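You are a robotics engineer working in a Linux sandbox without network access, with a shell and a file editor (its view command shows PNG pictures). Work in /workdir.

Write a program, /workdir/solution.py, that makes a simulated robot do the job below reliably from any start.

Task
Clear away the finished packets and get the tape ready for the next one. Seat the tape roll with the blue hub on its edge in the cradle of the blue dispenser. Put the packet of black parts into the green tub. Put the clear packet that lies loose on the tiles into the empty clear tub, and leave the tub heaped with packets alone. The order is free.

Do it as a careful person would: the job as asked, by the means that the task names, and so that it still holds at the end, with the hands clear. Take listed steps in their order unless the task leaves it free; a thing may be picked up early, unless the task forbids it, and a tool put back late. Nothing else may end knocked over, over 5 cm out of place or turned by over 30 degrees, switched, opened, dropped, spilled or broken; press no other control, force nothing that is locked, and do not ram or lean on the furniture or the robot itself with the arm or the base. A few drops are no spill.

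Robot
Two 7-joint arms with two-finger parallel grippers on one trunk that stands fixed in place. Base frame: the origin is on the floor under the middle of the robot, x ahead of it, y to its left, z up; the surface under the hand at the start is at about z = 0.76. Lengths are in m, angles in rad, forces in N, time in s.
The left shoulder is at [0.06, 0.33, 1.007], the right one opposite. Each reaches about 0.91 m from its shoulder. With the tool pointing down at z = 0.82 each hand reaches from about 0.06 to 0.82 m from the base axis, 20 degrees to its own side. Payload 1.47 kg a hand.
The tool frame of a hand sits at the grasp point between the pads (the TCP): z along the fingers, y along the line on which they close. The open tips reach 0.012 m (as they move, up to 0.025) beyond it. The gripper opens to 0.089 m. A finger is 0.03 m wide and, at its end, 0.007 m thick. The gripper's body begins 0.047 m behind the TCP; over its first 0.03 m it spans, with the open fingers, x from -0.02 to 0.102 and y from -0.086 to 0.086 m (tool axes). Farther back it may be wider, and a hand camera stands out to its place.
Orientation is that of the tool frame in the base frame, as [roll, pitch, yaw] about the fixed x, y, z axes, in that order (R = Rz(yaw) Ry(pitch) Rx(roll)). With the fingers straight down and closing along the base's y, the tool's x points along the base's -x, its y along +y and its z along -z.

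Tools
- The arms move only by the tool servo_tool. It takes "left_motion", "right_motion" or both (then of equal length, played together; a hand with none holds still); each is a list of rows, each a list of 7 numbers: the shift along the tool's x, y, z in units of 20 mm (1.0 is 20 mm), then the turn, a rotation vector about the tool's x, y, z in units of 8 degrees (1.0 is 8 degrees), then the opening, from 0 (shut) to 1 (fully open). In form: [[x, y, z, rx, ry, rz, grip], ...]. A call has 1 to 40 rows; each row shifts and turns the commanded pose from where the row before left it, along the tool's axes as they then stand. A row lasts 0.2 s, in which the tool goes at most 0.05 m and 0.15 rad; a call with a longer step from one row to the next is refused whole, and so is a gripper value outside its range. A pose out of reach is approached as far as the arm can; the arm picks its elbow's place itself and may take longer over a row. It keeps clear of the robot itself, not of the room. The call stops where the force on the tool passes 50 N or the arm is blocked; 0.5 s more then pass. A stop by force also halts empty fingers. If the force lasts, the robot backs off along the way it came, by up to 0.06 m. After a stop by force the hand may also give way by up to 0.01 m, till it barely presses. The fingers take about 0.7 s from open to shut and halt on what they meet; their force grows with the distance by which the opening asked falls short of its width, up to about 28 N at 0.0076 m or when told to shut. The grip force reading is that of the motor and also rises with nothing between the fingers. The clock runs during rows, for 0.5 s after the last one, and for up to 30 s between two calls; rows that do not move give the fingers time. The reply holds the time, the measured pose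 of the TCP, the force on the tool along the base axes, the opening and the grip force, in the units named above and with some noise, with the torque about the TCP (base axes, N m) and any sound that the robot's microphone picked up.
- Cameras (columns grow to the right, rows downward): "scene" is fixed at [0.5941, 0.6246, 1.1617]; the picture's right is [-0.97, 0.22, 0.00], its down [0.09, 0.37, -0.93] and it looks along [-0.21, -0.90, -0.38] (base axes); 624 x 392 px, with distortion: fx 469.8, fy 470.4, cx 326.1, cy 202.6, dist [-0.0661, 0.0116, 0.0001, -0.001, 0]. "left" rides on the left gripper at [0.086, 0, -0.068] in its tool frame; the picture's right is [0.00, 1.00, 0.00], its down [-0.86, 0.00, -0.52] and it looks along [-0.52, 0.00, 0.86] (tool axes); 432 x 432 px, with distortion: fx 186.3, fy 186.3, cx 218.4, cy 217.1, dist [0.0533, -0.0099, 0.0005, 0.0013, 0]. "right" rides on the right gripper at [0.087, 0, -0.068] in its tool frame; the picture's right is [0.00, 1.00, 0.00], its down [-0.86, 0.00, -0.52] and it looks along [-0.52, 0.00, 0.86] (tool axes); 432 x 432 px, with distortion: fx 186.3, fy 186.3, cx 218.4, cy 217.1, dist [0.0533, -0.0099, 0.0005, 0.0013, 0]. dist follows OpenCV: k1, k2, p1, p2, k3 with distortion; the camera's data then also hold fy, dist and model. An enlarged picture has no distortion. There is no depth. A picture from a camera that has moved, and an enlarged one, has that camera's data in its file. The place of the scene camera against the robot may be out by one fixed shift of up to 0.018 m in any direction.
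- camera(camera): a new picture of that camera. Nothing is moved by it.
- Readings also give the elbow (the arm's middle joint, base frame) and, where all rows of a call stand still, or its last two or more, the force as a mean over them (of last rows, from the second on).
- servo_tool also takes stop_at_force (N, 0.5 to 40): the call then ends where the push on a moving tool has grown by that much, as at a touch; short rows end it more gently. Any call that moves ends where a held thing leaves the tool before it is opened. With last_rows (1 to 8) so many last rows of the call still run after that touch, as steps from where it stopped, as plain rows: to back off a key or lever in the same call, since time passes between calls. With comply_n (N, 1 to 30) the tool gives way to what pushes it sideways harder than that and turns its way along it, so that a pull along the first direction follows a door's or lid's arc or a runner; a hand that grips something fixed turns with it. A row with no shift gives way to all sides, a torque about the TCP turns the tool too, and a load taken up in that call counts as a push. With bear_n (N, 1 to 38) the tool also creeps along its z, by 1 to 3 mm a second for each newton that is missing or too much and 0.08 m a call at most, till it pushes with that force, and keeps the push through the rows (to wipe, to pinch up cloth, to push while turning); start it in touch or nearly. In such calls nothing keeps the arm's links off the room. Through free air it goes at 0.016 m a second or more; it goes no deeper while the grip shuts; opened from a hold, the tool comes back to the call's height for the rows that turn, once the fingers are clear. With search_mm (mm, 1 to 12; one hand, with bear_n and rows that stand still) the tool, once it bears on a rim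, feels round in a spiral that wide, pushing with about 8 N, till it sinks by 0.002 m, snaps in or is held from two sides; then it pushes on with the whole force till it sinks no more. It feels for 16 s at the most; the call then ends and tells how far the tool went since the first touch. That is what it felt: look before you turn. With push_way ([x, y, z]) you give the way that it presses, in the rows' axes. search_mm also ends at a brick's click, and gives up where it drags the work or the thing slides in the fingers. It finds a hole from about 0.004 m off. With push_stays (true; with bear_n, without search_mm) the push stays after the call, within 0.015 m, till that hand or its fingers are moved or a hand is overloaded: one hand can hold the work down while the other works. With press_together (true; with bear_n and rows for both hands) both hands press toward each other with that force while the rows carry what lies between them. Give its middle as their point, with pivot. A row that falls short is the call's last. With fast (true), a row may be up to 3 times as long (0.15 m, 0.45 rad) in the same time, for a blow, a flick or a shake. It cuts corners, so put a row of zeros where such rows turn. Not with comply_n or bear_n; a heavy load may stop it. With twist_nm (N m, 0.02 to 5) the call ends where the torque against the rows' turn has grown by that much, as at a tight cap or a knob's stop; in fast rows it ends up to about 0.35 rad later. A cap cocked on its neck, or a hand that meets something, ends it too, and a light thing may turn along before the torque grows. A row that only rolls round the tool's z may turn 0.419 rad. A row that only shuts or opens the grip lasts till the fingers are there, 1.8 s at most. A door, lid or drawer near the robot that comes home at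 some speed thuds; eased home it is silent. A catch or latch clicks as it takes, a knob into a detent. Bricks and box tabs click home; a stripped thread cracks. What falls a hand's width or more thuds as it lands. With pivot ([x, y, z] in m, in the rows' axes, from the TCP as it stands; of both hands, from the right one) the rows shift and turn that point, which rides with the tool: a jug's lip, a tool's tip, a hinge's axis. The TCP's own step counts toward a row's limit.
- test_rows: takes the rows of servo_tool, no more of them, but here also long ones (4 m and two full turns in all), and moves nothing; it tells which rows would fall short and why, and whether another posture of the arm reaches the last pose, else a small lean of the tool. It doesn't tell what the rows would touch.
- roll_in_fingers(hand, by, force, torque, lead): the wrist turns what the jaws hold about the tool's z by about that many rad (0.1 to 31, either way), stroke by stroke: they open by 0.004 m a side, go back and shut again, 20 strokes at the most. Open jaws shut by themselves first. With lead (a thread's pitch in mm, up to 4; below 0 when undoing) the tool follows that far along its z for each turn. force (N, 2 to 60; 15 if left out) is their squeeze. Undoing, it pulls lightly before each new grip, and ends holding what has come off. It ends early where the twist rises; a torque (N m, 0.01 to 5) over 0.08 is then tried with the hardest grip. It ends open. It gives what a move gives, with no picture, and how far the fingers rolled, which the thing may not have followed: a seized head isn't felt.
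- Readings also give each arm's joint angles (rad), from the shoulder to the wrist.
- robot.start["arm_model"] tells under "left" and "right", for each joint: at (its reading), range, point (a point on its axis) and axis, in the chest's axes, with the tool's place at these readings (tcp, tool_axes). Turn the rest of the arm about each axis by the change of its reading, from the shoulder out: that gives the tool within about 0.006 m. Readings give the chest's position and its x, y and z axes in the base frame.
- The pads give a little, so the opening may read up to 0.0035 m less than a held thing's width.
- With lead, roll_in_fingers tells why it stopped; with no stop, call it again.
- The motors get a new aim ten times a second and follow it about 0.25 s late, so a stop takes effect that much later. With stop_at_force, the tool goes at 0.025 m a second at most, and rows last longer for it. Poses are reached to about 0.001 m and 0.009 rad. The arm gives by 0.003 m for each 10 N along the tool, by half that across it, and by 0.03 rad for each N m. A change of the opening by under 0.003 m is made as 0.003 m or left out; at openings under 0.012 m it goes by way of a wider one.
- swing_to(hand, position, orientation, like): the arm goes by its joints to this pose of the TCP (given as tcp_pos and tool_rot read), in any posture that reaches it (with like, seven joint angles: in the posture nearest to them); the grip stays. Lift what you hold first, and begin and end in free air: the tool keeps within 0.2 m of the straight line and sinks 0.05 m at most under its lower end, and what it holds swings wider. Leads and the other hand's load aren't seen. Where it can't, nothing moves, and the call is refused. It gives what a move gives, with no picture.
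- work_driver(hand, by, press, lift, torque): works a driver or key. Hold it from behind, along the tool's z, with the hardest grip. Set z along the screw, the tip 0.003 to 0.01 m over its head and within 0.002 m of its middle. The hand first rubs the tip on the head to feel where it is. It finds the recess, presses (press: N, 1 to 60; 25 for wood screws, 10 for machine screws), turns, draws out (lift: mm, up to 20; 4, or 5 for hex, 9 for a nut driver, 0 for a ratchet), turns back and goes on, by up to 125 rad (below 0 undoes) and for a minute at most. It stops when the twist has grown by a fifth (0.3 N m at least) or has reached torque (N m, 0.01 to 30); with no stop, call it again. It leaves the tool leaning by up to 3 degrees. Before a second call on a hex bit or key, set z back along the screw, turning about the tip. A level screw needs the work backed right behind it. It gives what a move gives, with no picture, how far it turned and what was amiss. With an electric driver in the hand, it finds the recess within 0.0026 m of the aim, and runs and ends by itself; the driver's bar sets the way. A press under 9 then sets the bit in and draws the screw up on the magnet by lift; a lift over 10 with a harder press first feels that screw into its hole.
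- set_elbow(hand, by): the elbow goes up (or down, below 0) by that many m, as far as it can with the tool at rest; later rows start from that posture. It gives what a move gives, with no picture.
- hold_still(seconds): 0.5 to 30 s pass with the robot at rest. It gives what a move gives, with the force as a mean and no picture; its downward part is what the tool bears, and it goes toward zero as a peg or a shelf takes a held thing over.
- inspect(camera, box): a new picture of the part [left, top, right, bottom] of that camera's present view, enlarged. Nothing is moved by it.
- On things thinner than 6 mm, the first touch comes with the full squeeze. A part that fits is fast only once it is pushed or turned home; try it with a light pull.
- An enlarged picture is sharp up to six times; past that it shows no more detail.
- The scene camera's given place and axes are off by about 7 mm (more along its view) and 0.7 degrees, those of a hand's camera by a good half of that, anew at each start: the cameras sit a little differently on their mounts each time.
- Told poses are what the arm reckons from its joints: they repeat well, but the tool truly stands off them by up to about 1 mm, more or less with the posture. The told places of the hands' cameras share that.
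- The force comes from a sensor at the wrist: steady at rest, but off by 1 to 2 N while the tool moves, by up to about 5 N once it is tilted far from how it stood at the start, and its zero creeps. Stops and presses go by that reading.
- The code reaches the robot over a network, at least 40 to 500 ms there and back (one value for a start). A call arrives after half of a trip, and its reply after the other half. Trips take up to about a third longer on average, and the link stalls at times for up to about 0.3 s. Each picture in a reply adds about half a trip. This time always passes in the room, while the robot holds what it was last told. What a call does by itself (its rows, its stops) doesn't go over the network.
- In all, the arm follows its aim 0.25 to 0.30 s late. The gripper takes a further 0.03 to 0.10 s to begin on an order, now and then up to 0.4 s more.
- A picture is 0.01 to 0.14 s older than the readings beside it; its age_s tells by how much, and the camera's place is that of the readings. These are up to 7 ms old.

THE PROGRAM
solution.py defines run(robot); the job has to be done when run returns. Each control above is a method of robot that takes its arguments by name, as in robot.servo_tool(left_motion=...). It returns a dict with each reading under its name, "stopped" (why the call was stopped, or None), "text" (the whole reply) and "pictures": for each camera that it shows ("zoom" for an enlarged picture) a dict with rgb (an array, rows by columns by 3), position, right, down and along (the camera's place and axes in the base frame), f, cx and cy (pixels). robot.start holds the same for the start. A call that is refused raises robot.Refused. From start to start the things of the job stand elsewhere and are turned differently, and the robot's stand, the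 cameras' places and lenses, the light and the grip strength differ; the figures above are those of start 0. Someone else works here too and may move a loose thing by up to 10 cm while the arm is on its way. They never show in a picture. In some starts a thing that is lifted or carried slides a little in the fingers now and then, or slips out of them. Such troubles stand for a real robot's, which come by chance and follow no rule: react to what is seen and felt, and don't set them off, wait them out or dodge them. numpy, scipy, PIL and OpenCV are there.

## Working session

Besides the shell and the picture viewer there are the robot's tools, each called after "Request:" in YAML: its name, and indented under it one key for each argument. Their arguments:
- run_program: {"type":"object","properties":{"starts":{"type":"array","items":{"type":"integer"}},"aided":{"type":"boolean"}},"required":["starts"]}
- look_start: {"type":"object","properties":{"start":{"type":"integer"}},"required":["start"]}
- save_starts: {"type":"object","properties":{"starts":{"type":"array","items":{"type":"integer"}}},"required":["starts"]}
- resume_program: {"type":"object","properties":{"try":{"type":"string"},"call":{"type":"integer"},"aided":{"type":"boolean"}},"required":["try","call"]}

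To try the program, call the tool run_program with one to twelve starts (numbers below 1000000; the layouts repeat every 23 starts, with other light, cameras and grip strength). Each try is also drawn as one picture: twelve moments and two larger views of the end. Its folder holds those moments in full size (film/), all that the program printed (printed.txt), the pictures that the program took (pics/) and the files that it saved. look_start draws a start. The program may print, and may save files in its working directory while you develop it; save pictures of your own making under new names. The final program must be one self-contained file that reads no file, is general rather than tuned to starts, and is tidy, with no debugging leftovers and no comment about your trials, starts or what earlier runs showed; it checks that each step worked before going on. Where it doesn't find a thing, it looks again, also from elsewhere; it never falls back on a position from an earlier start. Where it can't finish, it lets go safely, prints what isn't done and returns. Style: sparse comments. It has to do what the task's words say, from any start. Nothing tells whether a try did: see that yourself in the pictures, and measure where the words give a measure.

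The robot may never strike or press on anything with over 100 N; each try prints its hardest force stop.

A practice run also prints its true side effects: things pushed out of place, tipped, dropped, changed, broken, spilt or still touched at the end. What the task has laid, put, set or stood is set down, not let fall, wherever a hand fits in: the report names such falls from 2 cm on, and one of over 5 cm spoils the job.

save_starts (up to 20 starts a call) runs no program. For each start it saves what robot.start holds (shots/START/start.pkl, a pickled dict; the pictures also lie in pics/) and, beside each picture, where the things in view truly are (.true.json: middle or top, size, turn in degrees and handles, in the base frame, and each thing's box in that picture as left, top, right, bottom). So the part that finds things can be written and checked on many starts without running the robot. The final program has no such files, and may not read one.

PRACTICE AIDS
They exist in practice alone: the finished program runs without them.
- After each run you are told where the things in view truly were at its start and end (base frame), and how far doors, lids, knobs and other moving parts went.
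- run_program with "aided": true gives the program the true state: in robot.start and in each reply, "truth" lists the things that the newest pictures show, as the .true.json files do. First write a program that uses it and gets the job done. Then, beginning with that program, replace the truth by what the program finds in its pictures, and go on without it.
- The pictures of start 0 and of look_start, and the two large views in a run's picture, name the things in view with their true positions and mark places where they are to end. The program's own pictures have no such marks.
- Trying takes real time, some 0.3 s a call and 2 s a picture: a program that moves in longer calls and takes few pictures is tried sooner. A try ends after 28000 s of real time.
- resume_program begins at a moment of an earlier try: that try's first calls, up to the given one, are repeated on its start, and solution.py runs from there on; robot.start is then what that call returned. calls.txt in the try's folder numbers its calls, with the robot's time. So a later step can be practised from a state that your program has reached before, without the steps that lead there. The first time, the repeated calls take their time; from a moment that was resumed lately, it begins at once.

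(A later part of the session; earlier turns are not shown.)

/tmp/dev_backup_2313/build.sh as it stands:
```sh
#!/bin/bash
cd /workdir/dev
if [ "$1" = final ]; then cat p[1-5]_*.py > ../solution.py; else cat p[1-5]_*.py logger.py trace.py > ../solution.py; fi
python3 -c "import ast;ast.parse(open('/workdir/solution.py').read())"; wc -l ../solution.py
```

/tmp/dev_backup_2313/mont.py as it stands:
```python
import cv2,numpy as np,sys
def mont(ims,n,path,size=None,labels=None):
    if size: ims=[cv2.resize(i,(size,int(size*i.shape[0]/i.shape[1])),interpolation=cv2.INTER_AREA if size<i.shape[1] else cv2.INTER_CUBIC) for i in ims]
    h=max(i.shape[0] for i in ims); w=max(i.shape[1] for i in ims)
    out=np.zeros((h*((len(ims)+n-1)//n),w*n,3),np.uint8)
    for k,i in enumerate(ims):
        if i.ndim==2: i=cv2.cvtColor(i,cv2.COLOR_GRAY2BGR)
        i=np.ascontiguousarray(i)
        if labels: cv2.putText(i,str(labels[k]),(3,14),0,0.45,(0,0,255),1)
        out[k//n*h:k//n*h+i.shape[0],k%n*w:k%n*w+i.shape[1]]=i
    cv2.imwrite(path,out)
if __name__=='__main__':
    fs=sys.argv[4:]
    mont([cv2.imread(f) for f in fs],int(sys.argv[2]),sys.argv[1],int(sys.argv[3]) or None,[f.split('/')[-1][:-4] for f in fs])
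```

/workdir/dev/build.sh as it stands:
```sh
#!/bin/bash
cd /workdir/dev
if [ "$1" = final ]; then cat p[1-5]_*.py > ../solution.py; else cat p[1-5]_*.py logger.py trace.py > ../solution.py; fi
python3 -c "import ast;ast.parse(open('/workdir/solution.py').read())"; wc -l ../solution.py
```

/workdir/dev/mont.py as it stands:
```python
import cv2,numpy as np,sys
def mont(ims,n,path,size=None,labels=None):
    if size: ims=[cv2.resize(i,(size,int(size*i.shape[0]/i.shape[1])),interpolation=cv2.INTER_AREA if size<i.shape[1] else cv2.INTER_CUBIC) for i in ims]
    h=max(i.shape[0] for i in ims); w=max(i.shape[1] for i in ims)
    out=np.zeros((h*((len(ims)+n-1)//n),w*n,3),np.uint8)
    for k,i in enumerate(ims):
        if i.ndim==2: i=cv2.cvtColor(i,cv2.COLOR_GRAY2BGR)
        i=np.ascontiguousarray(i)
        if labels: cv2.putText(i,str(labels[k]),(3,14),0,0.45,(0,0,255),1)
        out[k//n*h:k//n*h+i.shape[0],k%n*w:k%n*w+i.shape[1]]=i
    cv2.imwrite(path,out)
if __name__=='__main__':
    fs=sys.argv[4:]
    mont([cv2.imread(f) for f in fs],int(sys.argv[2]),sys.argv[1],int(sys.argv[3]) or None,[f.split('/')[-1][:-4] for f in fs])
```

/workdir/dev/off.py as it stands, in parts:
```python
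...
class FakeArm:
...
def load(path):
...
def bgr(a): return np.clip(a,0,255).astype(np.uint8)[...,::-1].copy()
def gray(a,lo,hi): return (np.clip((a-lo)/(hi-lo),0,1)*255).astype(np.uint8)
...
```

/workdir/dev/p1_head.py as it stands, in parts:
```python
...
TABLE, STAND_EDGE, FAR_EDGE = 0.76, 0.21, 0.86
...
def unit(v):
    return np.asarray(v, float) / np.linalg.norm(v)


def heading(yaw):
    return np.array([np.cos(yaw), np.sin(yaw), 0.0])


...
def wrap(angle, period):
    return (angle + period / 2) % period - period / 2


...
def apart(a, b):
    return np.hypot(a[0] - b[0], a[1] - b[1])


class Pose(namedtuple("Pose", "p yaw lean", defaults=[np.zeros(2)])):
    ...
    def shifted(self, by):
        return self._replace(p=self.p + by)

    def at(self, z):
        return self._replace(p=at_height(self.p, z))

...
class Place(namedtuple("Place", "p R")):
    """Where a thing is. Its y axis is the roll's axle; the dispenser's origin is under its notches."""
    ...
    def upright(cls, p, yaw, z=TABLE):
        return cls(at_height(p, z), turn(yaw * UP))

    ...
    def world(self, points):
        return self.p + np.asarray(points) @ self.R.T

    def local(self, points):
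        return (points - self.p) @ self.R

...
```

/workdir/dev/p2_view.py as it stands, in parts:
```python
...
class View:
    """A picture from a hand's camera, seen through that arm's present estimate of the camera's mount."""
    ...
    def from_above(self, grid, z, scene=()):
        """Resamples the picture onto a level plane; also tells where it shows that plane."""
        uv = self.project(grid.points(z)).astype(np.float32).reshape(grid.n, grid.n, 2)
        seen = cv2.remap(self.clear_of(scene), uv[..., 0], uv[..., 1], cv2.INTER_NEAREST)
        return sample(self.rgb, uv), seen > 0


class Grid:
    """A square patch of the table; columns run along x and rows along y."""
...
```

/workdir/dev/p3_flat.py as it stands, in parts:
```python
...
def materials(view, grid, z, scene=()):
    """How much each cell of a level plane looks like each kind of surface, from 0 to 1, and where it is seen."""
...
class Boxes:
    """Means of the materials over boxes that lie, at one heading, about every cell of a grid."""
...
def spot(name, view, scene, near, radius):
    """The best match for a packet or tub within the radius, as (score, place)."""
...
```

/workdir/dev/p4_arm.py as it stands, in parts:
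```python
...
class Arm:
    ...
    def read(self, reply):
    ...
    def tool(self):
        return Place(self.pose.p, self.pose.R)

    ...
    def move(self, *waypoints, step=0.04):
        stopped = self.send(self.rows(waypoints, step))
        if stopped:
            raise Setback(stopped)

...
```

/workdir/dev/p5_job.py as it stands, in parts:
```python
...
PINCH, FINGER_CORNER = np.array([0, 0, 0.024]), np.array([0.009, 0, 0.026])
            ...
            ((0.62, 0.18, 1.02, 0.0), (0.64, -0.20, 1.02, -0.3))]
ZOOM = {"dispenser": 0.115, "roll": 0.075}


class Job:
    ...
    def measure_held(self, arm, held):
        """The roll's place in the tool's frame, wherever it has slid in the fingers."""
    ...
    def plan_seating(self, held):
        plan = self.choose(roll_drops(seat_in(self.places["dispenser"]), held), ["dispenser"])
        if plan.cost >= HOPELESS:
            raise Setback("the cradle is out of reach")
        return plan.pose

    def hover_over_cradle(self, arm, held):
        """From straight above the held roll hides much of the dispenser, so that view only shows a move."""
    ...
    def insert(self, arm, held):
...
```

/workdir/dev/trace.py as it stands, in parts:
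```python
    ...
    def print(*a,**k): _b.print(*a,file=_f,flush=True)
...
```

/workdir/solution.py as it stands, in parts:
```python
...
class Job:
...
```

```bash
cd /workdir && mkdir -p /tmp/v && P=runs/027_start1013/pics && Q=runs/027_start1020/pics && python3 dev/mont.py /tmp/v/a.png 4 380 $P/076_left.png $P/078_left.png $P/080_left.png $P/082_left.png $P/189_left.png $P/191_left.png $Q/095_right.png $Q/097_right.png $Q/099_right.png $Q/101_right.png $Q/211_right.png $Q/213_right.png; cat $P/078_left.json
```

```text
{"position": [0.6029, 0.2887, 0.9292], "right": [0.9917, 0.1283, 0.0053], "down": [0.1071, -0.8485, 0.5182], "along": [0.071, -0.5133, -0.8553], "f": 186.3, "cx": 218.4, "cy": 217.1, "fy": 186.3, "dist": [0.0533, -0.0099, 0.0005, 0.0013, 0], "model": "radial", "age_s": 0.033}
```

View /tmp/v/a.png

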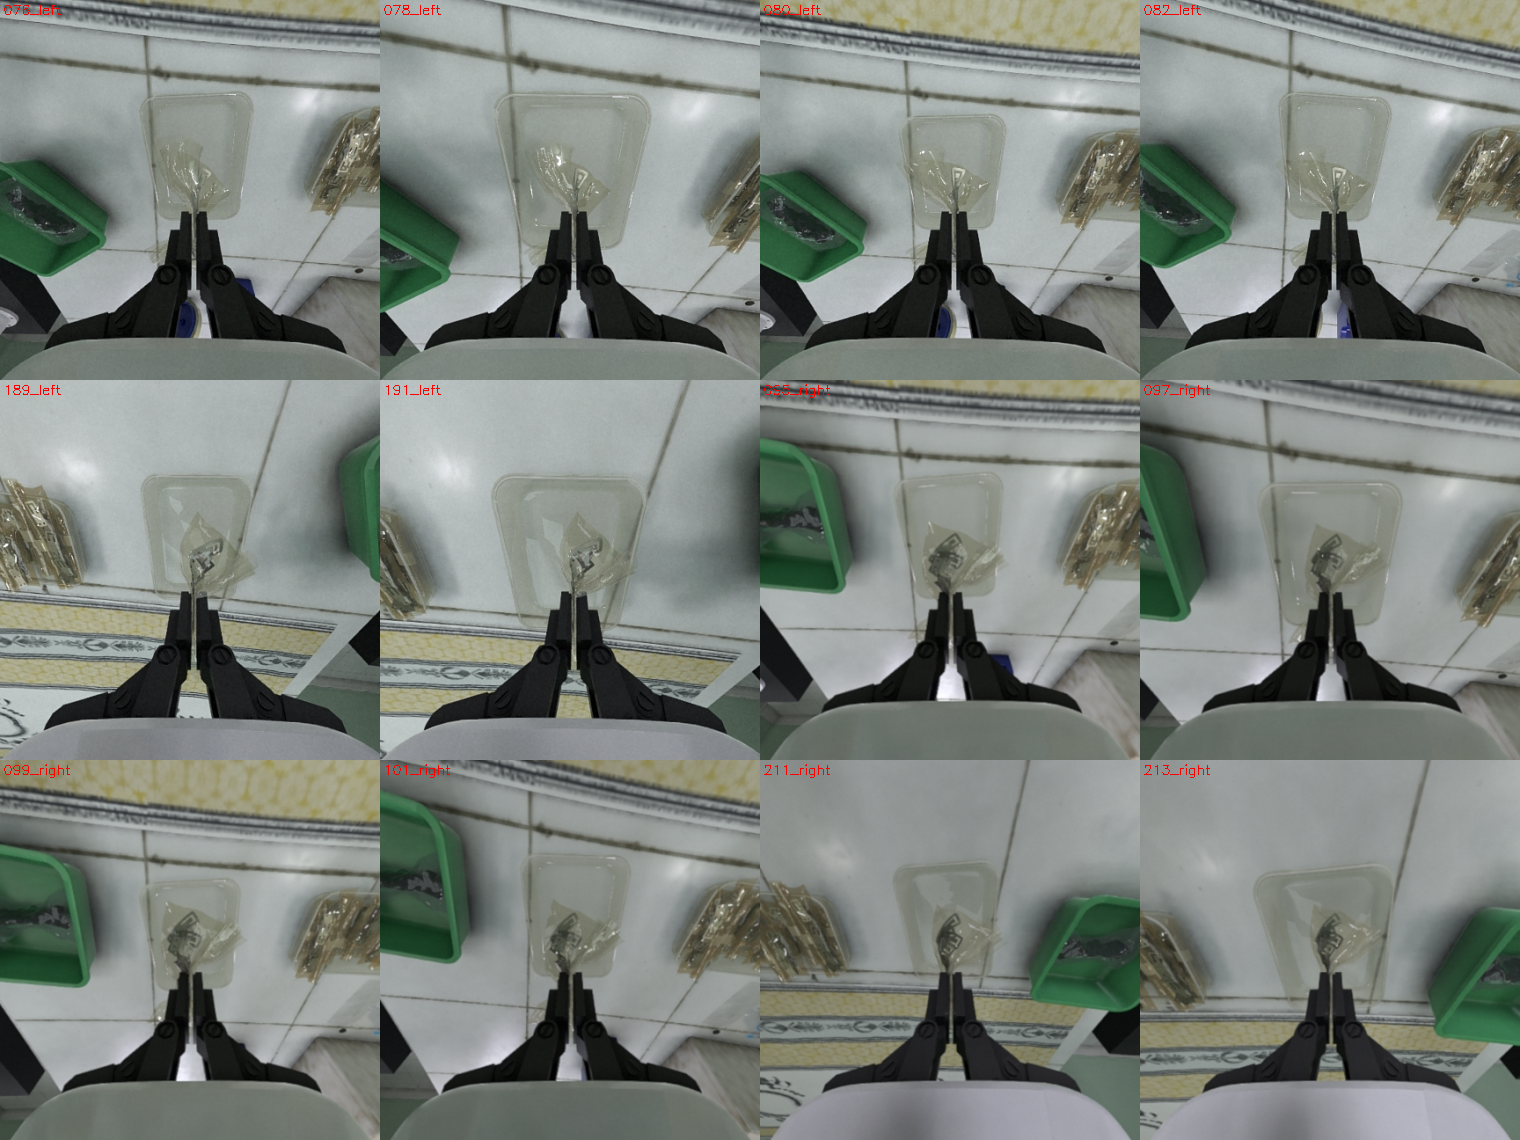

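```bash
cd /workdir && cat > dev/replay.py <<'EOF'
exec(open('/workdir/dev/off.py').read())
def pic(path):
    j=json.load(open(path[:-4]+'.json')); j['rgb']=cv2.imread(path)[...,::-1]; return j
def view_of(path,width,front=0.3):
    j=pic(path); side='left' if 'left' in path else 'right'
    cam=Place(np.array(j['position']),np.array([j['right'],j['down'],j['along']]).T)
    s=np.array([-0.52,0,0.86]); s=unit(s); lensR=np.array([[0,1,0],np.cross(s,[0,1,0]),s]).T
    R=cam.R@lensR.T; a=FakeArm(); a.width=width; a.front=front; a.white=0; a.side=side
    a.tool=Place(cam.p-R@[0.086,0,-0.068],R); return View(j,a)
if __name__=='__main__':
    ims=[]
    for run,T,fs in (('027_start1013',Place.upright([.612,.202],np.radians(97)),'076_left 078_left 080_left 082_left 085_left 189_left 191_left'),('027_start1020',Place.upright([.613,.101],np.radians(97)),'095_right 097_right 099_right 101_right 104_right 211_right 213_right')):
        for f in fs.split():
            v=view_of(f'/workdir/runs/{run}/pics/{f}.png',0.004)
            s,p=spot('clear tub',v,{},T.p,0.15)
            print(run,f,'z %.3f'%v.tool.p[2],'%.2f'%s,(T.local(p.p)*1000).round(0),'%.0f'%np.degrees(wrap(p.yaw-T.yaw,np.pi)))
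            g=Grid(T.p,0.26,0.002); maps,seen=materials(v,g,TABLE+0.029)
            im=cv2.cvtColor(gray(maps['clear'],0,1),cv2.COLOR_GRAY2BGR); im[~seen]=(80,0,0)
            for pl,c in((T,(0,255,0)),(p,(0,0,255))):
                q=pl.world([[a*.0845,b*.0615,0] for a,b in((1,1),(1,-1),(-1,-1),(-1,1))]); cv2.polylines(im,[((q[:,:2]-g.corner)/g.cell).round().astype(np.int32)],True,c)
            rgb,_=v.from_above(g,TABLE+0.029)
            ims.append(np.vstack([bgr(rgb),im]))
    mont(ims,7,'/tmp/v/b.png')
EOF
python3 dev/replay.py
```

```text
027_start1013 076_left z 0.917 0.73 [ 0. -2.  0.] 3
027_start1013 078_left z 0.861 0.60 [20. -2.  0.] -5
027_start1013 080_left z 0.917 0.61 [24. -3.  0.] -2
027_start1013 082_left z 0.917 0.72 [-0. -0.  0.] -5
027_start1013 085_left z 0.862 0.59 [ 0. -2.  0.] 1
027_start1013 189_left z 0.917 0.69 [-0.  4.  0.] 1
027_start1013 191_left z 0.861 0.64 [0. 2. 0.] -2
027_start1020 095_right z 0.917 0.64 [-4. -0.  0.] 5
027_start1020 097_right z 0.864 0.60 [-6.  2.  0.] 1
027_start1020 099_right z 0.918 0.60 [20.  1.  0.] -2
027_start1020 101_right z 0.917 0.66 [-4.  2.  0.] -2
027_start1020 104_right z 0.863 0.60 [-6.  2.  0.] 1
027_start1020 211_right z 0.918 0.69 [2. 2. 0.] 5
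027_start1020 213_right z 0.862 0.63 [4. 0. 0.] 1
```

View /tmp/v/b.png

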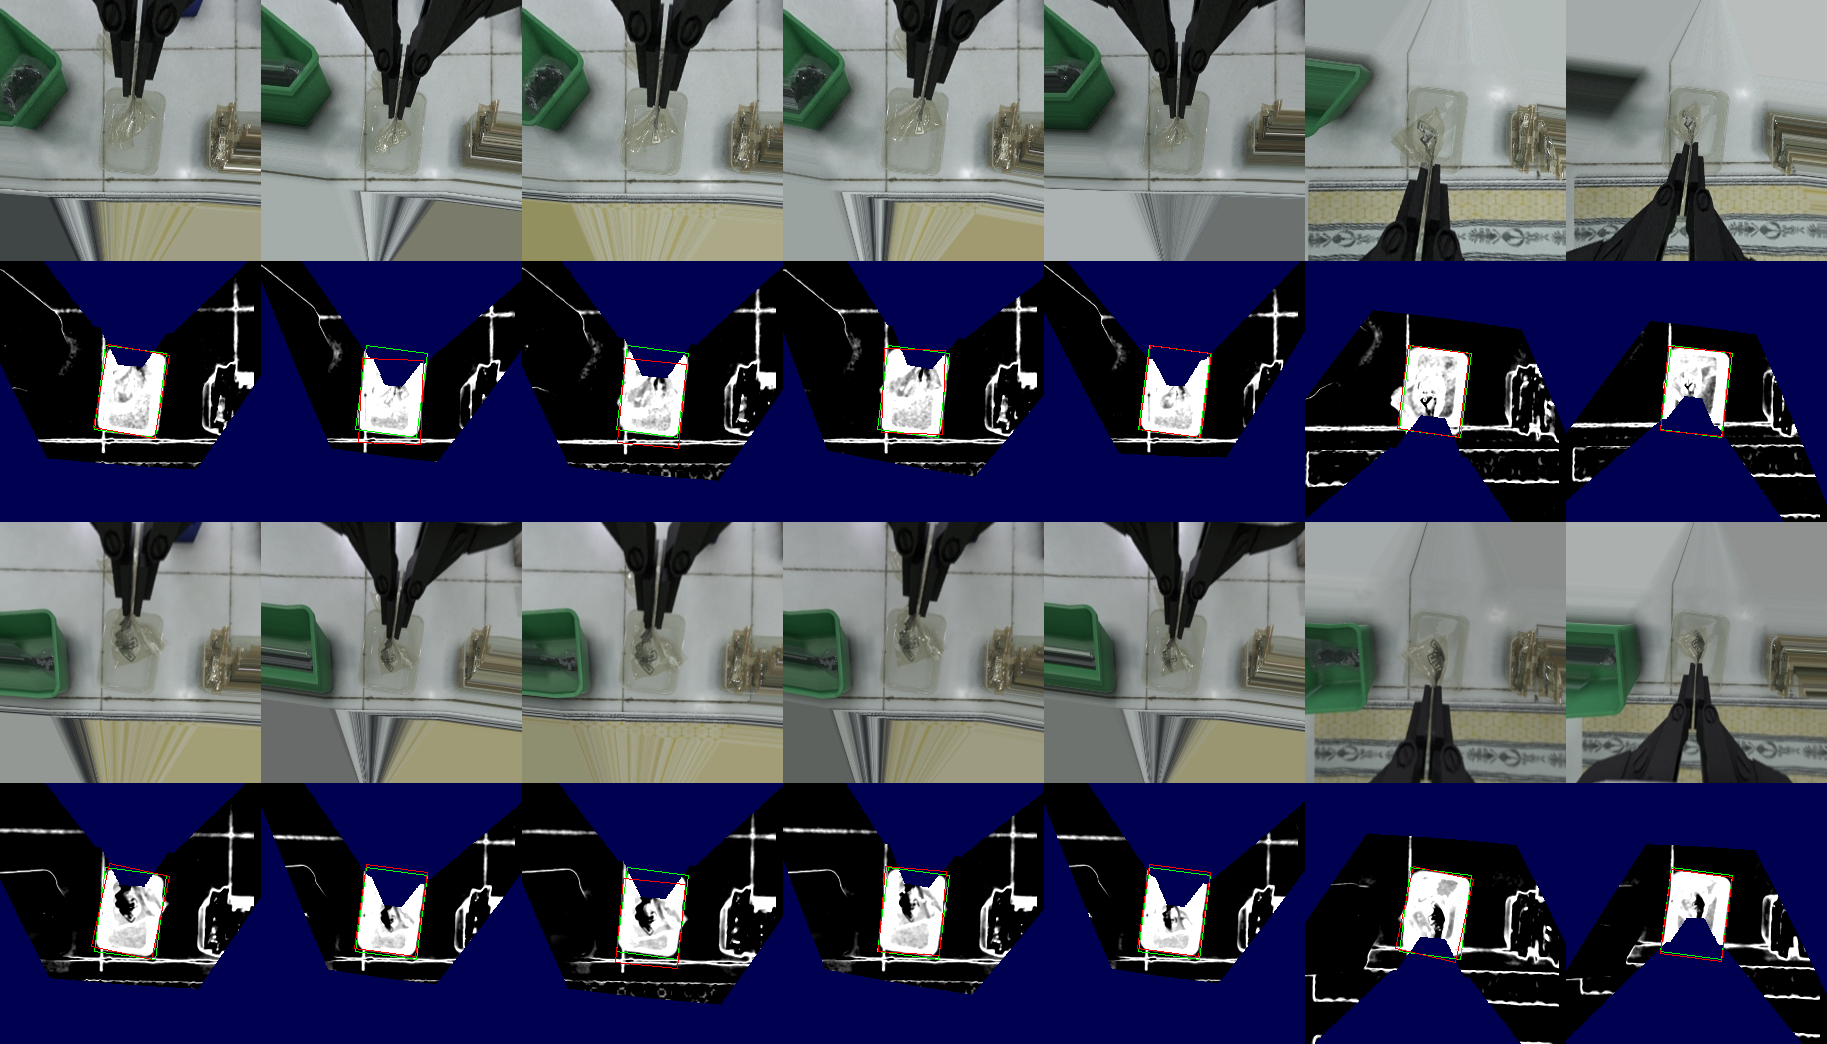

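```bash
cd /workdir && Q=runs/027_start1020/pics && python3 dev/mont.py /tmp/v/a.png 4 400 $Q/229_zoom.png $Q/231_zoom.png $Q/234_zoom.png $Q/240_zoom.png $Q/242_zoom.png $Q/243_zoom.png $Q/253_zoom.png $Q/254_zoom.png $Q/283_zoom.png $Q/284_zoom.png $Q/324_zoom.png $Q/325_zoom.png; sed -n 200,306p runs/027_start1020/calls.txt | tr '\n' ';'; for f in 242 243 253 254 264 265 274 275 283 284 324 325; do echo; cat $Q/${f}_zoom.json | cut -c1-200; done
```

```text
200 367.9 s servo_tool;201 369.4 s servo_tool;202 372.9 s servo_tool;203 373.2 s inspect;204 376.0 s servo_tool;205 376.3 s inspect;206 376.9 s inspect;207 378.4 s servo_tool;208 379.5 s servo_tool;209 380.6 s servo_tool;210 382.6 s servo_tool;211 383.6 s servo_tool;212 385.1 s servo_tool;213 387.2 s servo_tool;214 387.6 s inspect;215 390.1 s servo_tool;216 390.5 s inspect;217 391.0 s inspect;218 392.7 s servo_tool;219 393.8 s servo_tool;220 395.7 s servo_tool;221 396.8 s servo_tool;222 398.3 s servo_tool;223 400.5 s servo_tool;224 400.8 s inspect;225 403.4 s servo_tool;226 403.7 s inspect;227 404.2 s inspect;228 405.8 s servo_tool;229 407.7 s servo_tool;230 408.8 s servo_tool;231 410.2 s servo_tool;232 412.3 s servo_tool;233 412.7 s inspect;234 415.3 s servo_tool;235 415.6 s inspect;236 416.1 s inspect;237 417.7 s servo_tool;238 419.6 s servo_tool;239 420.6 s servo_tool;240 422.1 s servo_tool;241 424.2 s servo_tool;242 424.6 s inspect;243 427.1 s servo_tool;244 427.5 s inspect;245 428.0 s inspect;246 429.6 s servo_tool;247 430.9 s servo_tool;248 432.0 s servo_tool;249 433.1 s servo_tool;250 435.6 s servo_tool;251 437.9 s servo_tool;252 439.3 s servo_tool;253 444.4 s servo_tool;254 448.1 s servo_tool;255 449.2 s servo_tool;256 451.1 s servo_tool;257 452.5 s servo_tool;258 454.0 s servo_tool;259 455.5 s servo_tool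;260 457.0 s servo_tool;261 459.7 s swing_to;262 461.7 s swing_to;263 462.1 s camera;264 464.4 s swing_to;265 467.9 s swing_to;266 468.2 s camera;267 471.4 s servo_tool;268 471.7 s inspect;269 476.5 s servo_tool;270 476.8 s inspect;271 479.5 s servo_tool;272 479.8 s inspect;273 481.7 s servo_tool;274 483.8 s servo_tool;275 484.1 s inspect;276 486.4 s servo_tool;277 488.4 s servo_tool;278 490.1 s servo_tool;279 493.6 s servo_tool;280 493.9 s inspect;281 496.5 s servo_tool;282 496.8 s inspect;283 497.4 s inspect;284 498.9 s servo_tool;285 500.0 s servo_tool;286 502.3 s servo_tool;287 505.3 s servo_tool;288 507.0 s servo_tool;289 508.5 s servo_tool;290 510.0 s servo_tool;291 512.7 s servo_tool;292 513.0 s inspect;293 513.8 s inspect;294 518.6 s servo_tool;295 518.9 s camera;296 521.3 s servo_tool;297 523.4 s swing_to;298 528.1 s servo_tool;299 528.5 s camera;300 531.0 s servo_tool;301 534.3 s swing_to;302 538.0 s servo_tool;303 538.3 s inspect;304 539.1 s inspect;305 540.9 s servo_tool;306 543.6 s swing_to;
{"position": [0.7262, -0.1423, 1.0054], "right": [0.9997, 0.0241, 0.0021], "down": [0.0195, -0.8534, 0.521], "along": [0.0143, -0.5208, -0.8536], "f": 454.8, "cx": 220.8, "cy": 238.7, "age_s": 0.031}

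{"position": [0.7261, -0.1422, 1.0056], "right": [0.9997, 0.0242, 0.0022], "down": [0.0195, -0.8534, 0.521], "along": [0.0144, -0.5208, -0.8536], "f": 486.9, "cx": 223.7, "cy": 188.3, "age_s": 0.045}

{"position": [0.7276, -0.1437, 1.004], "right": [0.9999, 0.0146, -0.0016], "down": [0.0133, -0.8547, 0.5189], "along": [0.0062, -0.5189, -0.8548], "f": 454.8, "cx": 220.8, "cy": 238.7, "age_s": 0.021}

{"position": [0.7276, -0.1437, 1.0047], "right": [0.9999, 0.0148, -0.0012], "down": [0.0132, -0.8551, 0.5184], "along": [0.0066, -0.5184, -0.8551], "f": 481.3, "cx": 223.4, "cy": 187.5, "age_s": 0.025

{"position": [0.7273, -0.1429, 1.0046], "right": [0.9999, 0.0149, -0.0001], "down": [0.0127, -0.8545, 0.5192], "along": [0.0077, -0.5192, -0.8547], "f": 454.8, "cx": 219.6, "cy": 238.7, "age_s": 0.033

{"position": [0.7273, -0.1429, 1.0047], "right": [0.9999, 0.015, -0.0001], "down": [0.0127, -0.8546, 0.5191], "along": [0.0077, -0.519, -0.8548], "f": 483.9, "cx": 222.3, "cy": 186.0, "age_s": 0.047}

{"position": [0.728, -0.1435, 1.0048], "right": [0.9998, 0.0176, -0.0046], "down": [0.0173, -0.8534, 0.5211], "along": [0.0053, -0.5211, -0.8535], "f": 454.8, "cx": 218.4, "cy": 238.7, "age_s": 0.041}

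{"position": [0.7278, -0.143, 1.0044], "right": [0.9998, 0.0182, -0.0049], "down": [0.0181, -0.853, 0.5217], "along": [0.0053, -0.5216, -0.8532], "f": 483.9, "cx": 222.3, "cy": 188.5, "age_s": 0.022}

{"position": [0.7264, -0.1423, 1.0047], "right": [0.9999, 0.017, -0.0031], "down": [0.0161, -0.8531, 0.5214], "along": [0.0062, -0.5214, -0.8532], "f": 457.3, "cx": 217.2, "cy": 237.6, "age_s": 0.039}

{"position": [0.7263, -0.1422, 1.0048], "right": [0.9999, 0.017, -0.0031], "down": [0.0162, -0.8533, 0.5211], "along": [0.0062, -0.5211, -0.8534], "f": 484.2, "cx": 219.8, "cy": 186.0, "age_s": 0.043}

{"position": [0.7265, -0.1424, 1.0068], "right": [0.9998, 0.02, 0.0012], "down": [0.0165, -0.8566, 0.5157], "along": [0.0113, -0.5156, -0.8568], "f": 459.9, "cx": 218.4, "cy": 238.9, "age_s": 0.039}

{"position": [0.7265, -0.1424, 1.0069], "right": [0.9998, 0.02, 0.0013], "down": [0.0165, -0.8567, 0.5155], "along": [0.0113, -0.5155, -0.8569], "f": 492.7, "cx": 223.7, "cy": 186.8, "age_s": 0.053}
```

View /tmp/v/a.png

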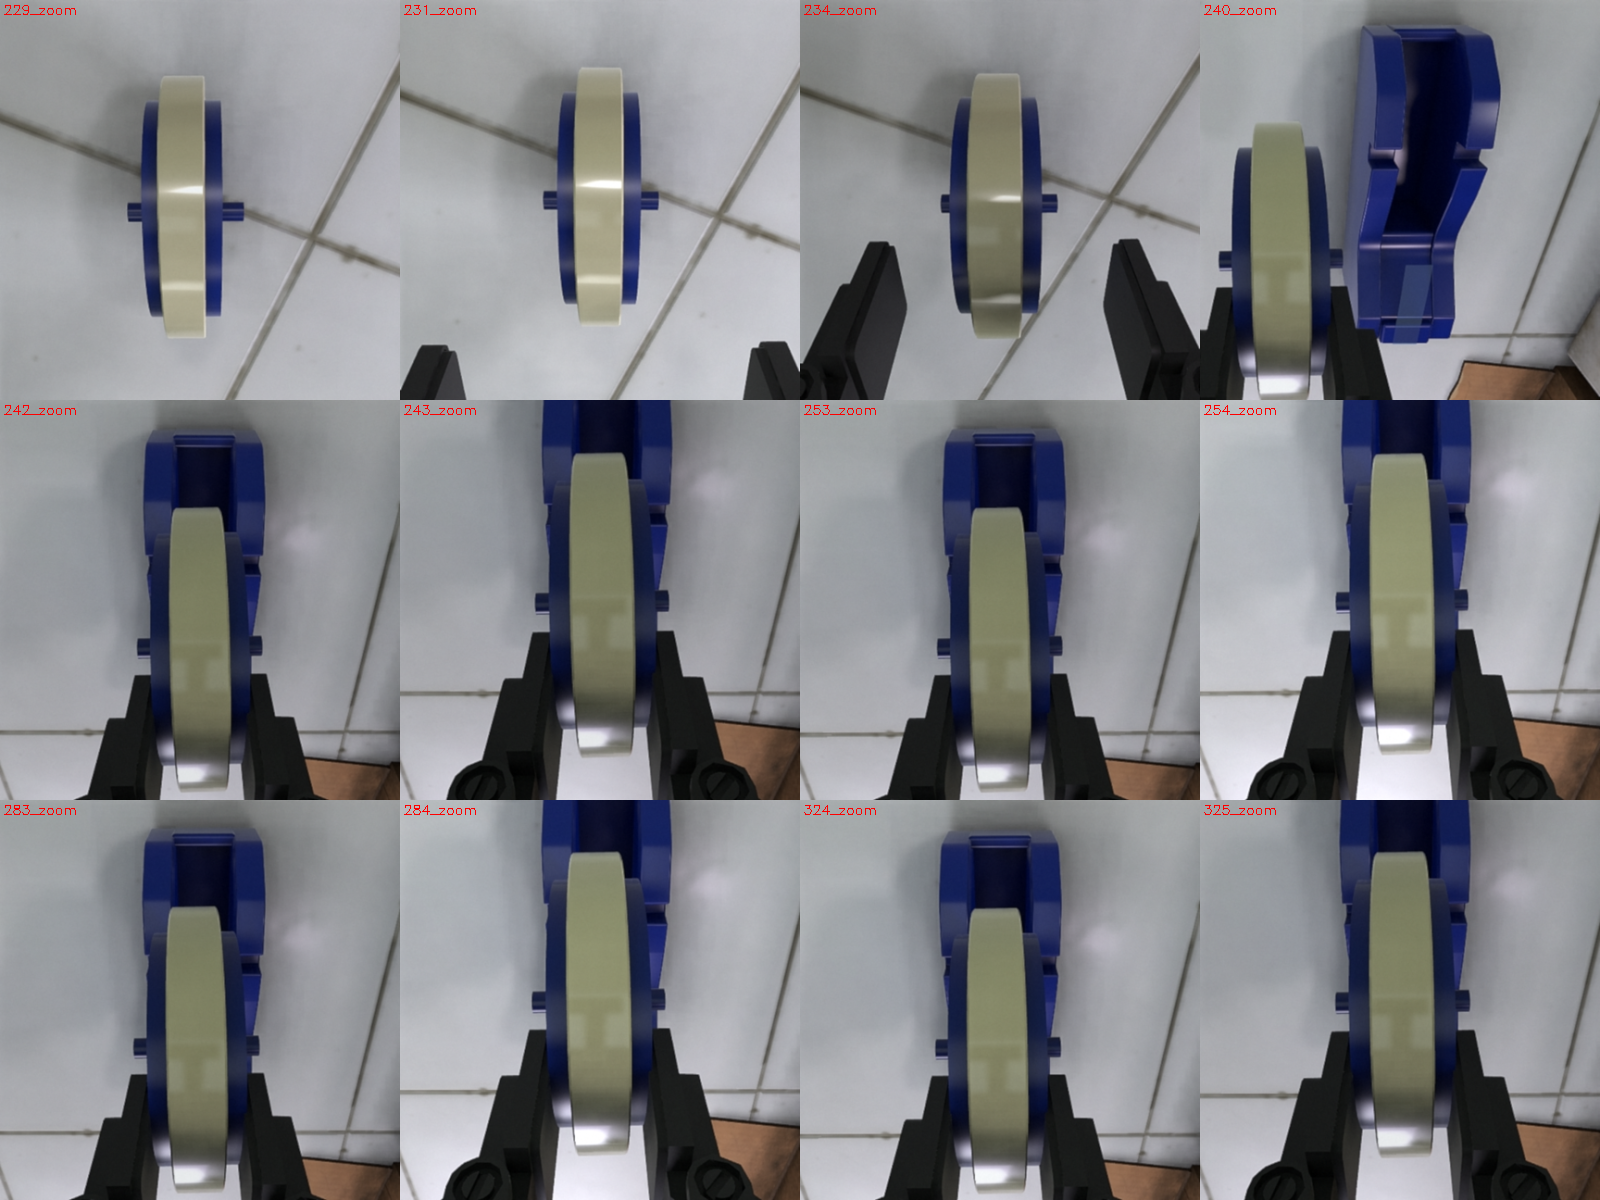

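```bash
cd /workdir && cp solution.py dev/solution_v026.py && cat dev/evalflat.py; grep -n "allowed" dev/p*_*.py; grep -n "def insert" -A20 dev/p5_job.py; ls runs/*/log.pkl | wc -l; nproc
python3 - <<'EOF'
import glob,sys,cv2,numpy as np
sys.path.insert(0,'/workdir/dev')
from mont import mont
for r in ['026_start1002','026_start1005','026_start1007','027_start1015','027_start1017','027_start1019','027_start1020','027_start1023']:
    print(r,[f.split('/')[-1][:-4] for f in sorted(glob.glob(f'/workdir/runs/{r}/pics/*.png')) if 'zoom' not in f][6:])
EOF
```

```text
exec(open('/workdir/dev/off.py').read())
from collections import defaultdict
R=defaultdict(list); pat=sys.argv[1] if len(sys.argv)>1 else ''
def add(key,p,v,n,near,rad):
    s,pl=spot(n,v,solids(v.T),near,rad); T=v.T[n]
    R[key].append((nm(p),s,apart(pl.p,T.p)*1000 if pl else 999,abs(np.degrees(wrap(pl.yaw-T.yaw,LOOKS[n][2]))) if pl else 99,pl.p[:2] if pl else None))
t0=time.time()
for p in LOGS:
    if pat not in p: continue
    V=load(p)
    if os.path.exists(p[:-7]+'mount.npy'): [v for v in V if v.side=='right'][0].arm.mount=np.load(p[:-7]+'mount.npy')
    for v in V:
        for n in LOOKS:
            if v.tag=='survey': add((n,'survey',v.side),p,v,n,[0.5,-0.1],0.5)
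            elif v.tag in('over '+n,'low '+n,'at '+n): add((n,v.tag.split()[0],v.zoom),p,v,n,v.T[n].p+[0.01,0.02,0],0.14)
            elif 'tub' in n and (v.tag=='in '+n or (v.tag.startswith('held ') and TUB_FOR.get(v.tag[5:])==n)): add((n,v.tag.split()[0],v.zoom,round(v.tool.p[2],1) if v.tag[0]=='i' else v.tool.p[2]>0.88),p,v,n,v.T[n].p+[0.01,0.02,0],0.14)
for k in sorted(R,key=str):
    a=np.array([r[1:4] for r in R[k]]); good=a[:,1]<20
    print(k,'n',len(a),'good',good.sum(),*(('score',np.percentile(a[good,0],[0,50,100]).round(2),'mm',np.percentile(a[good,1],[50,100]).round(1),'deg',np.percentile(a[good,2],[50,100]).round()) if good.any() else ()),'BAD',[(r[0][9:],round(r[1],2)) for r in R[k] if r[2]>=20 and r[1]>0.2])
print(time.time()-t0)
dev/p3_flat.py:141:    allowed = np.hypot(rows, columns) * grid.cell <= radius
dev/p3_flat.py:145:        _, score, _, cell = cv2.minMaxLoc(judge(boxes) * allowed)
334:    def insert(self, arm, held):
335-        for offset in (0, 0.002, -0.002, 0.004, -0.004):
336-            self.hover_over_cradle(arm, held)
337-            held = self.measure_held(arm, held)
338-            dispenser = self.places["dispenser"]
339-            pose = self.plan_seating(held).shifted(offset * dispenser.R[:, 0])
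340-            arm.travel(pose.shifted(0.06 * UP))
341-            arm.settle(pose.shifted(0.06 * UP), 0.001)
342-            arm.feel(pose.shifted(0.025 * UP), 4, 0.005)
343-            if arm.pose.p[2] < pose.p[2] + 0.03:
344-                arm.settle(pose.shifted(0.025 * UP), 0.001)
345-                arm.feel(pose.shifted(-0.008 * UP), 4)
346-            if arm.pose.p[2] < pose.p[2] + 0.005:
347-                arm.jaws(0.045)
348-                arm.move(within_reach("right", arm.pose.shifted(0.05 * UP)), step=0.02)
349-                self.places["roll"] = seat_in(dispenser)
350-                return
351-            arm.move(arm.pose.at(pose.p[2] + 0.06), step=0.02)
352-        raise Setback("the axle doesn't find the notches")
353-
354-    def plan_roll(self):
70
2
026_start1002 ['010_right', '028_right', '031_right', '034_right', '037_right', '043_right', '045_right', '048_right', '050_right', '054_right', '060_right', '062_right', '074_right', '079_left', '082_left', '084_left', '088_left', '093_left', '095_left', '104_left', '142_right', '147_left']
026_start1005 ['009_right', '027_right', '029_right', '032_right', '035_right', '041_right', '043_right', '046_right', '049_right', '055_right', '057_right', '067_right', '072_left', '075_left', '077_left', '081_left', '086_left', '089_left', '098_left', '136_right', '141_left']
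026_start1007 ['010_right', '028_right', '030_right', '033_right', '036_right', '043_right', '045_right', '057_right', '062_left', '065_left', '067_left', '071_left', '076_left', '079_left', '081_left', '084_left', '087_left', '093_left', '095_left', '104_left', '141_right', '145_left']
027_start1015 ['010_right', '033_left', '035_left', '037_left', '041_left', '047_left', '049_left', '059_left', '061_left', '064_left', '066_left', '070_left', '075_left', '077_left', '079_left', '083_left', '089_left', '091_left', '100_left', '141_left', '144_left']
027_start1017 ['009_right', '026_right', '029_right', '031_right', '035_right', '040_right', '042_right', '053_right', '058_left', '064_right', '067_right', '074_right', '081_left', '086_right', '088_right', '094_right', '099_right', '102_right', '114_left', '146_right', '150_left']
027_start1019 ['010_right', '027_right', '033_left', '039_left', '042_left', '048_left', '050_left', '060_left', '063_left', '065_left', '068_left', '070_left', '074_left', '079_left', '081_left', '083_left', '087_left', '092_left', '095_left', '104_left', '141_right', '146_left']
027_start1020 ['010_right', '028_right', '030_right', '033_right', '036_right', '042_right', '044_right', '047_right', '049_right', '053_right', '059_right', '061_right', '073_right', '078_left', '084_right', '086_right', '090_right', '095_right', '097_right', '099_right', '101_right', '104_right', '106_right', '108_right', '110_right', '113_right', '115_right', '117_right', '119_right', '132_left', '136_left', '139_right', '142_right', '144_right', '147_right', '152_right', '154_right', '156_right', '159_right', '161_right', '163_right', '165_right', '167_right', '170_right', '172_right', '174_right', '176_right', '189_left', '192_left', '195_right', '198_right', '200_right',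 '202_right', '206_right', '211_right', '213_right', '224_left', '304_left', '307_right', '338_right', '342_left']
027_start1023 ['009_right', '027_right', '029_right', '031_right', '035_right', '040_right', '043_right', '054_right', '059_left', '062_left', '064_left', '068_left', '073_left', '076_left', '080_right', '083_right', '085_right', '091_right', '096_right', '099_right', '111_left', '147_right', '152_left']
```

```bash
cd /workdir && cat > /tmp/m.py <<'EOF'
exec(open('/workdir/dev/replay.py').read().split("if __name__")[0])
cases={'026_start1002':('031_right 037_right 043_right',None),'026_start1005':('029_right 035_right 041_right',None),'026_start1007':('065_left 071_left 076_left',None),
'027_start1015':('064_left 070_left 075_left',None),'027_start1017':('064_right 074_right 086_right',None),'027_start1019':('068_left 074_left 079_left',None),'027_start1020':('030_right 036_right 042_right',None),'027_start1023':('062_left 068_left 073_left',None)}
ims=[];lab=[]
for r,(fs,_) in cases.items():
    vs=[view_of(f'/workdir/runs/{r}/pics/{f}.png',0.089) for f in fs.split()]
    g=Grid(vs[1].tool.p,0.17,0.0015)
    for v,f in zip(vs,fs.split()):
        rgb,seen=v.from_above(g,TABLE+0.008); im=bgr(rgb); im[~seen]//=3; cv2.drawMarker(im,(g.n//2,g.n//2),(0,0,255),cv2.MARKER_CROSS,10); ims.append(im); lab.append(r[-4:]+' '+f)
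mont(ims,6,'/tmp/v/c.png',None,lab)
EOF
python3 /tmp/m.py
```

```text
(no output)
```

View /tmp/v/c.png

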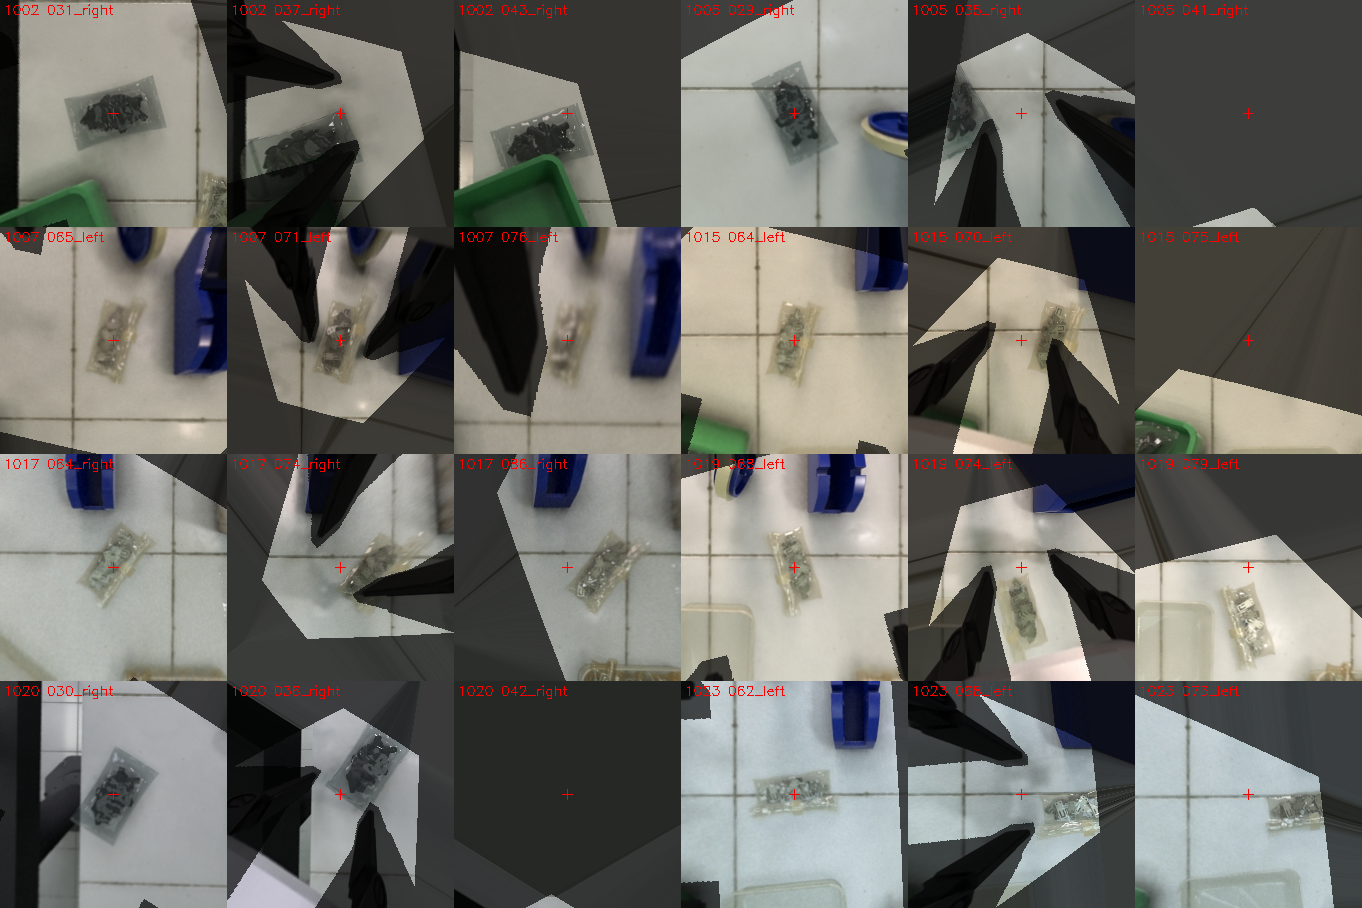

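```bash
cd /workdir && python3 - <<'EOF'
p='dev/p3_flat.py'; s=open(p).read()
old='''    allowed = np.hypot(rows, columns) * grid.cell <= radius

    def best_at(yaw):
        boxes = Boxes(maps, seen, grid, yaw)
        _, score, _, cell = cv2.minMaxLoc(judge(boxes) * allowed)
'''
new='''    distance = np.hypot(rows, columns) * grid.cell
    # A half-hidden thing fits in more than one place, so the expected one is favoured.
    favour = np.select([distance <= 0.01, distance <= radius], [1.1, 1.0])

    def best_at(yaw):
        boxes = Boxes(maps, seen, grid, yaw)
        _, score, _, cell = cv2.minMaxLoc(judge(boxes) * favour)
'''
assert old in s; open(p,'w').write(s.replace(old,new))
p='dev/p5_job.py'; s=open(p).read()
old='''        for offset in (0, 0.002, -0.002, 0.004, -0.004):
            self.hover_over_cradle(arm, held)
            held = self.measure_held(arm, held)
            dispenser = self.places["dispenser"]
            pose = self.plan_seating(held).shifted(offset * dispenser.R[:, 0])
'''
new='''        lengthwise, sideways = 0, 0
        while max(lengthwise, sideways) < len(OFFSETS):
            self.hover_over_cradle(arm, held)
            held = self.measure_held(arm, held)
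            dispenser = self.places["dispenser"]
            pose = self.plan_seating(held).shifted(dispenser.R @ [OFFSETS[lengthwise], OFFSETS[sideways], 0])
'''
assert old in s; s=s.replace(old,new)
old='''                return
            arm.move(arm.pose.at(pose.p[2] + 0.06), step=0.02)
'''
new='''                return
            # A hub that misses the slot lands on a wall long before the axle would.
            if arm.pose.p[2] > pose.p[2] + 0.02:
                sideways += 1
            else:
                lengthwise += 1
            arm.move(arm.pose.at(pose.p[2] + 0.06), step=0.02)
'''
assert old in s; s=s.replace(old,new)
old='''ZOOM = {"dispenser": 0.115, "roll": 0.075}
'''
assert old in s; s=s.replace(old,old+'OFFSETS = (0, 0.002, -0.002, 0.004, -0.004)\n')
open(p,'w').write(s)
EOF
cat > /tmp/e.py <<'EOF'
exec(open('/workdir/dev/replay.py').read().split("if __name__")[0])
rng=np.random.default_rng(0)
print('held views of the clear tub: error with the prior right, and with the prior 3-10 cm off')
for run,T in (('027_start1013',Place.upright([.612,.202],np.radians(97))),('027_start1020',Place.upright([.613,.101],np.radians(97)))):
    fs=sorted(glob.glob(f'/workdir/runs/{run}/pics/*t.png')); rngs=((76,100),(134,157)) if '13' in run else ((95,119),(152,176))
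    a=[];b=[]
    for f in fs:
        k=int(f.split('/')[-1][:3])
        if not any(lo<=k<=hi for lo,hi in rngs): continue
        v=view_of(f,0.004)
        a.append(apart(spot('clear tub',v,{},T.p+[*rng.normal(0,0.002,2),0],0.15)[1].p,T.p))
        b.append(apart(spot('clear tub',v,{},T.p+rng.uniform(.03,.1)*heading(rng.uniform(0,7)),0.15)[1].p,T.p))
    print(run,(np.array(a)*1000).round(0)); print(run,(np.array(b)*1000).round(0))
for r,n,f in (('026_start1002','black packet','037_right'),('026_start1005','black packet','035_right'),('026_start1007','clear packet','071_left'),('027_start1015','clear packet','070_left'),('027_start1017','clear packet','074_right'),('027_start1019','clear packet','074_left'),('027_start1020','black packet','036_right'),('027_start1023','clear packet','068_left')):
    v=view_of(f'/workdir/runs/{r}/pics/{f}.png',0.072 if '1007' in r else 0.089,0.26); near=v.tool.world(PINCH); s,p=spot(n,v,{},near,0.15); print(r,n,'%.2f'%s,'off by %.0f mm'%(1000*apart(p.p,near)))
EOF
python3 /tmp/e.py
```

```text
held views of the clear tub: error with the prior right, and with the prior 3-10 cm off
027_start1013 [2. 2. 2. 1. 1. 2. 2. 2. 4. 1. 2. 3. 2. 2. 3. 1. 3. 3. 1. 2. 3. 1. 2. 4.]
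027_start1013 [ 3. 20.  3.  1. 22.  4.  2. 21.  2.  2.  1.  3.  2.  3. 24.  1. 21.  2.  1.  2.  3.  0. 22.  3.]
027_start1020 [4. 7. 5. 6. 8. 6. 4. 7. 6. 4. 6. 6. 4. 8. 6. 5. 7. 7. 5. 6. 4. 5. 7. 6.]
027_start1020 [ 4.  6.  6.  5.  8. 18.  4.  7. 19.  6.  8. 19.  4. 14. 19.  5.  6.  5.  5.  8. 19.  5.  7. 20.]
026_start1002 black packet 0.64 off by 67 mm
026_start1005 black packet 0.70 off by 101 mm
026_start1007 clear packet 0.68 off by 2 mm
027_start1015 clear packet 0.83 off by 53 mm
027_start1017 clear packet 0.79 off by 53 mm
027_start1019 clear packet 0.80 off by 72 mm
027_start1020 black packet 0.79 off by 50 mm
027_start1023 clear packet 0.18 off by 90 mm
```

```bash
cd /workdir && dev/build.sh && cat >> solution.py <<'EOF'

_ps=Job.plan_seating
Job.plan_seating=lambda s,held:_ps(s,held).shifted(0.0035*s.places["dispenser"].R[:,1]*(1 if s.places["dispenser"].p[1]>-0.15 else -1))
EOF
```

```text
1361 ../solution.py
```

Request:
run_program:
  starts: [1013,1020]

```text
start 1013: the program ran to its end; ended at 199 s after 130 calls; force stops 0; side effects: none; picture: runs/028_start1013/film.png
truly, at the start (base frame, m): tape roll middle [0.614, -0.183, 0.806], turned 38.0 degrees; sleeve packet middle [0.392, -0.147, 0.774], turned 8.0 degrees; green tub middle [0.382, 0.1, 0.787], turned -141.0 degrees; clear tab packet middle [0.638, -0.038, 0.769], turned 71.0 degrees; clear five-packet tub middle [0.612, 0.202, 0.775], turned 7.0 degrees
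truly, at the end (base frame, m): tape roll middle [0.729, -0.121, 0.817], turned 90.0 degrees; tape dispenser cradle top [0.73, -0.12, 0.772], turned -90.0 degrees; sleeve packet middle [0.381, 0.099, 0.779]; green tub middle [0.382, 0.1, 0.787], turned -141.0 degrees; clear tab packet middle [0.602, 0.222, 0.776]; clear five-packet tub middle [0.605, 0.202, 0.775], turned 7.0 degrees
truly, parts that move: carton flap turns from 0 (shut) to 80 (open) degrees: -0.1 at the start, -0.1 to -0.1 on the way, -0.1 at the end; top left drawer slides from 0 (shut) to 380 (open) mm: 0 at the start, 0 to 0 on the way, 0 at the end
198.6 Done: both packets are in their tubs and the roll is seated.
198.6 END cpu 15

start 1020: the program ran to its end; ended at 226 s after 112 calls; force stops 0; side effects: none; picture: runs/028_start1020/film.png
truly, at the start (base frame, m): tape roll middle [0.556, -0.338, 0.806], turned 22.0 degrees; tape dispenser cradle top [0.73, -0.22, 0.772], turned -90.0 degrees; sleeve packet middle [0.336, -0.244, 0.774], turned 31.0 degrees; green tub middle [0.403, 0.124, 0.787], turned 175.0 degrees; clear tab packet middle [0.61, -0.225, 0.769], turned -175.0 degrees; clear five-packet tub middle [0.613, 0.101, 0.775], turned 7.0 degrees; brown tab packet middle [0.787, 0.115, 0.795], turned -83.0 degrees; tape strip middle [0.73, -0.302, 0.836], turned -90.0 degrees; brown tab packet middle [0.795, 0.123, 0.77], turned 91.0 degrees; brown tab packet middle [0.806, 0.122, 0.782], turned -87.0 degrees
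truly, at the end (base frame, m): tape roll middle [0.732, -0.22, 0.818], turned 90.0 degrees; tape dispenser cradle top [0.73, -0.22, 0.772], turned -90.0 degrees; sleeve packet middle [0.404, 0.127, 0.778]; green tub middle [0.403, 0.124, 0.787], turned 175.0 degrees; clear tab packet middle [0.611, 0.1, 0.77]; clear five-packet tub middle [0.614, 0.102, 0.775], turned 7.0 degrees
truly, parts that move: carton flap turns from 0 (shut) to 80 (open) degrees: -0.1 at the start, -0.1 to -0.1 on the way, -0.1 at the end; top left drawer slides from 0 (shut) to 380 (open) mm: 0 at the start, 0 to 0 on the way, 0 at the end
225.6 Done: both packets are in their tubs and the roll is seated.
225.6 END cpu 14
```

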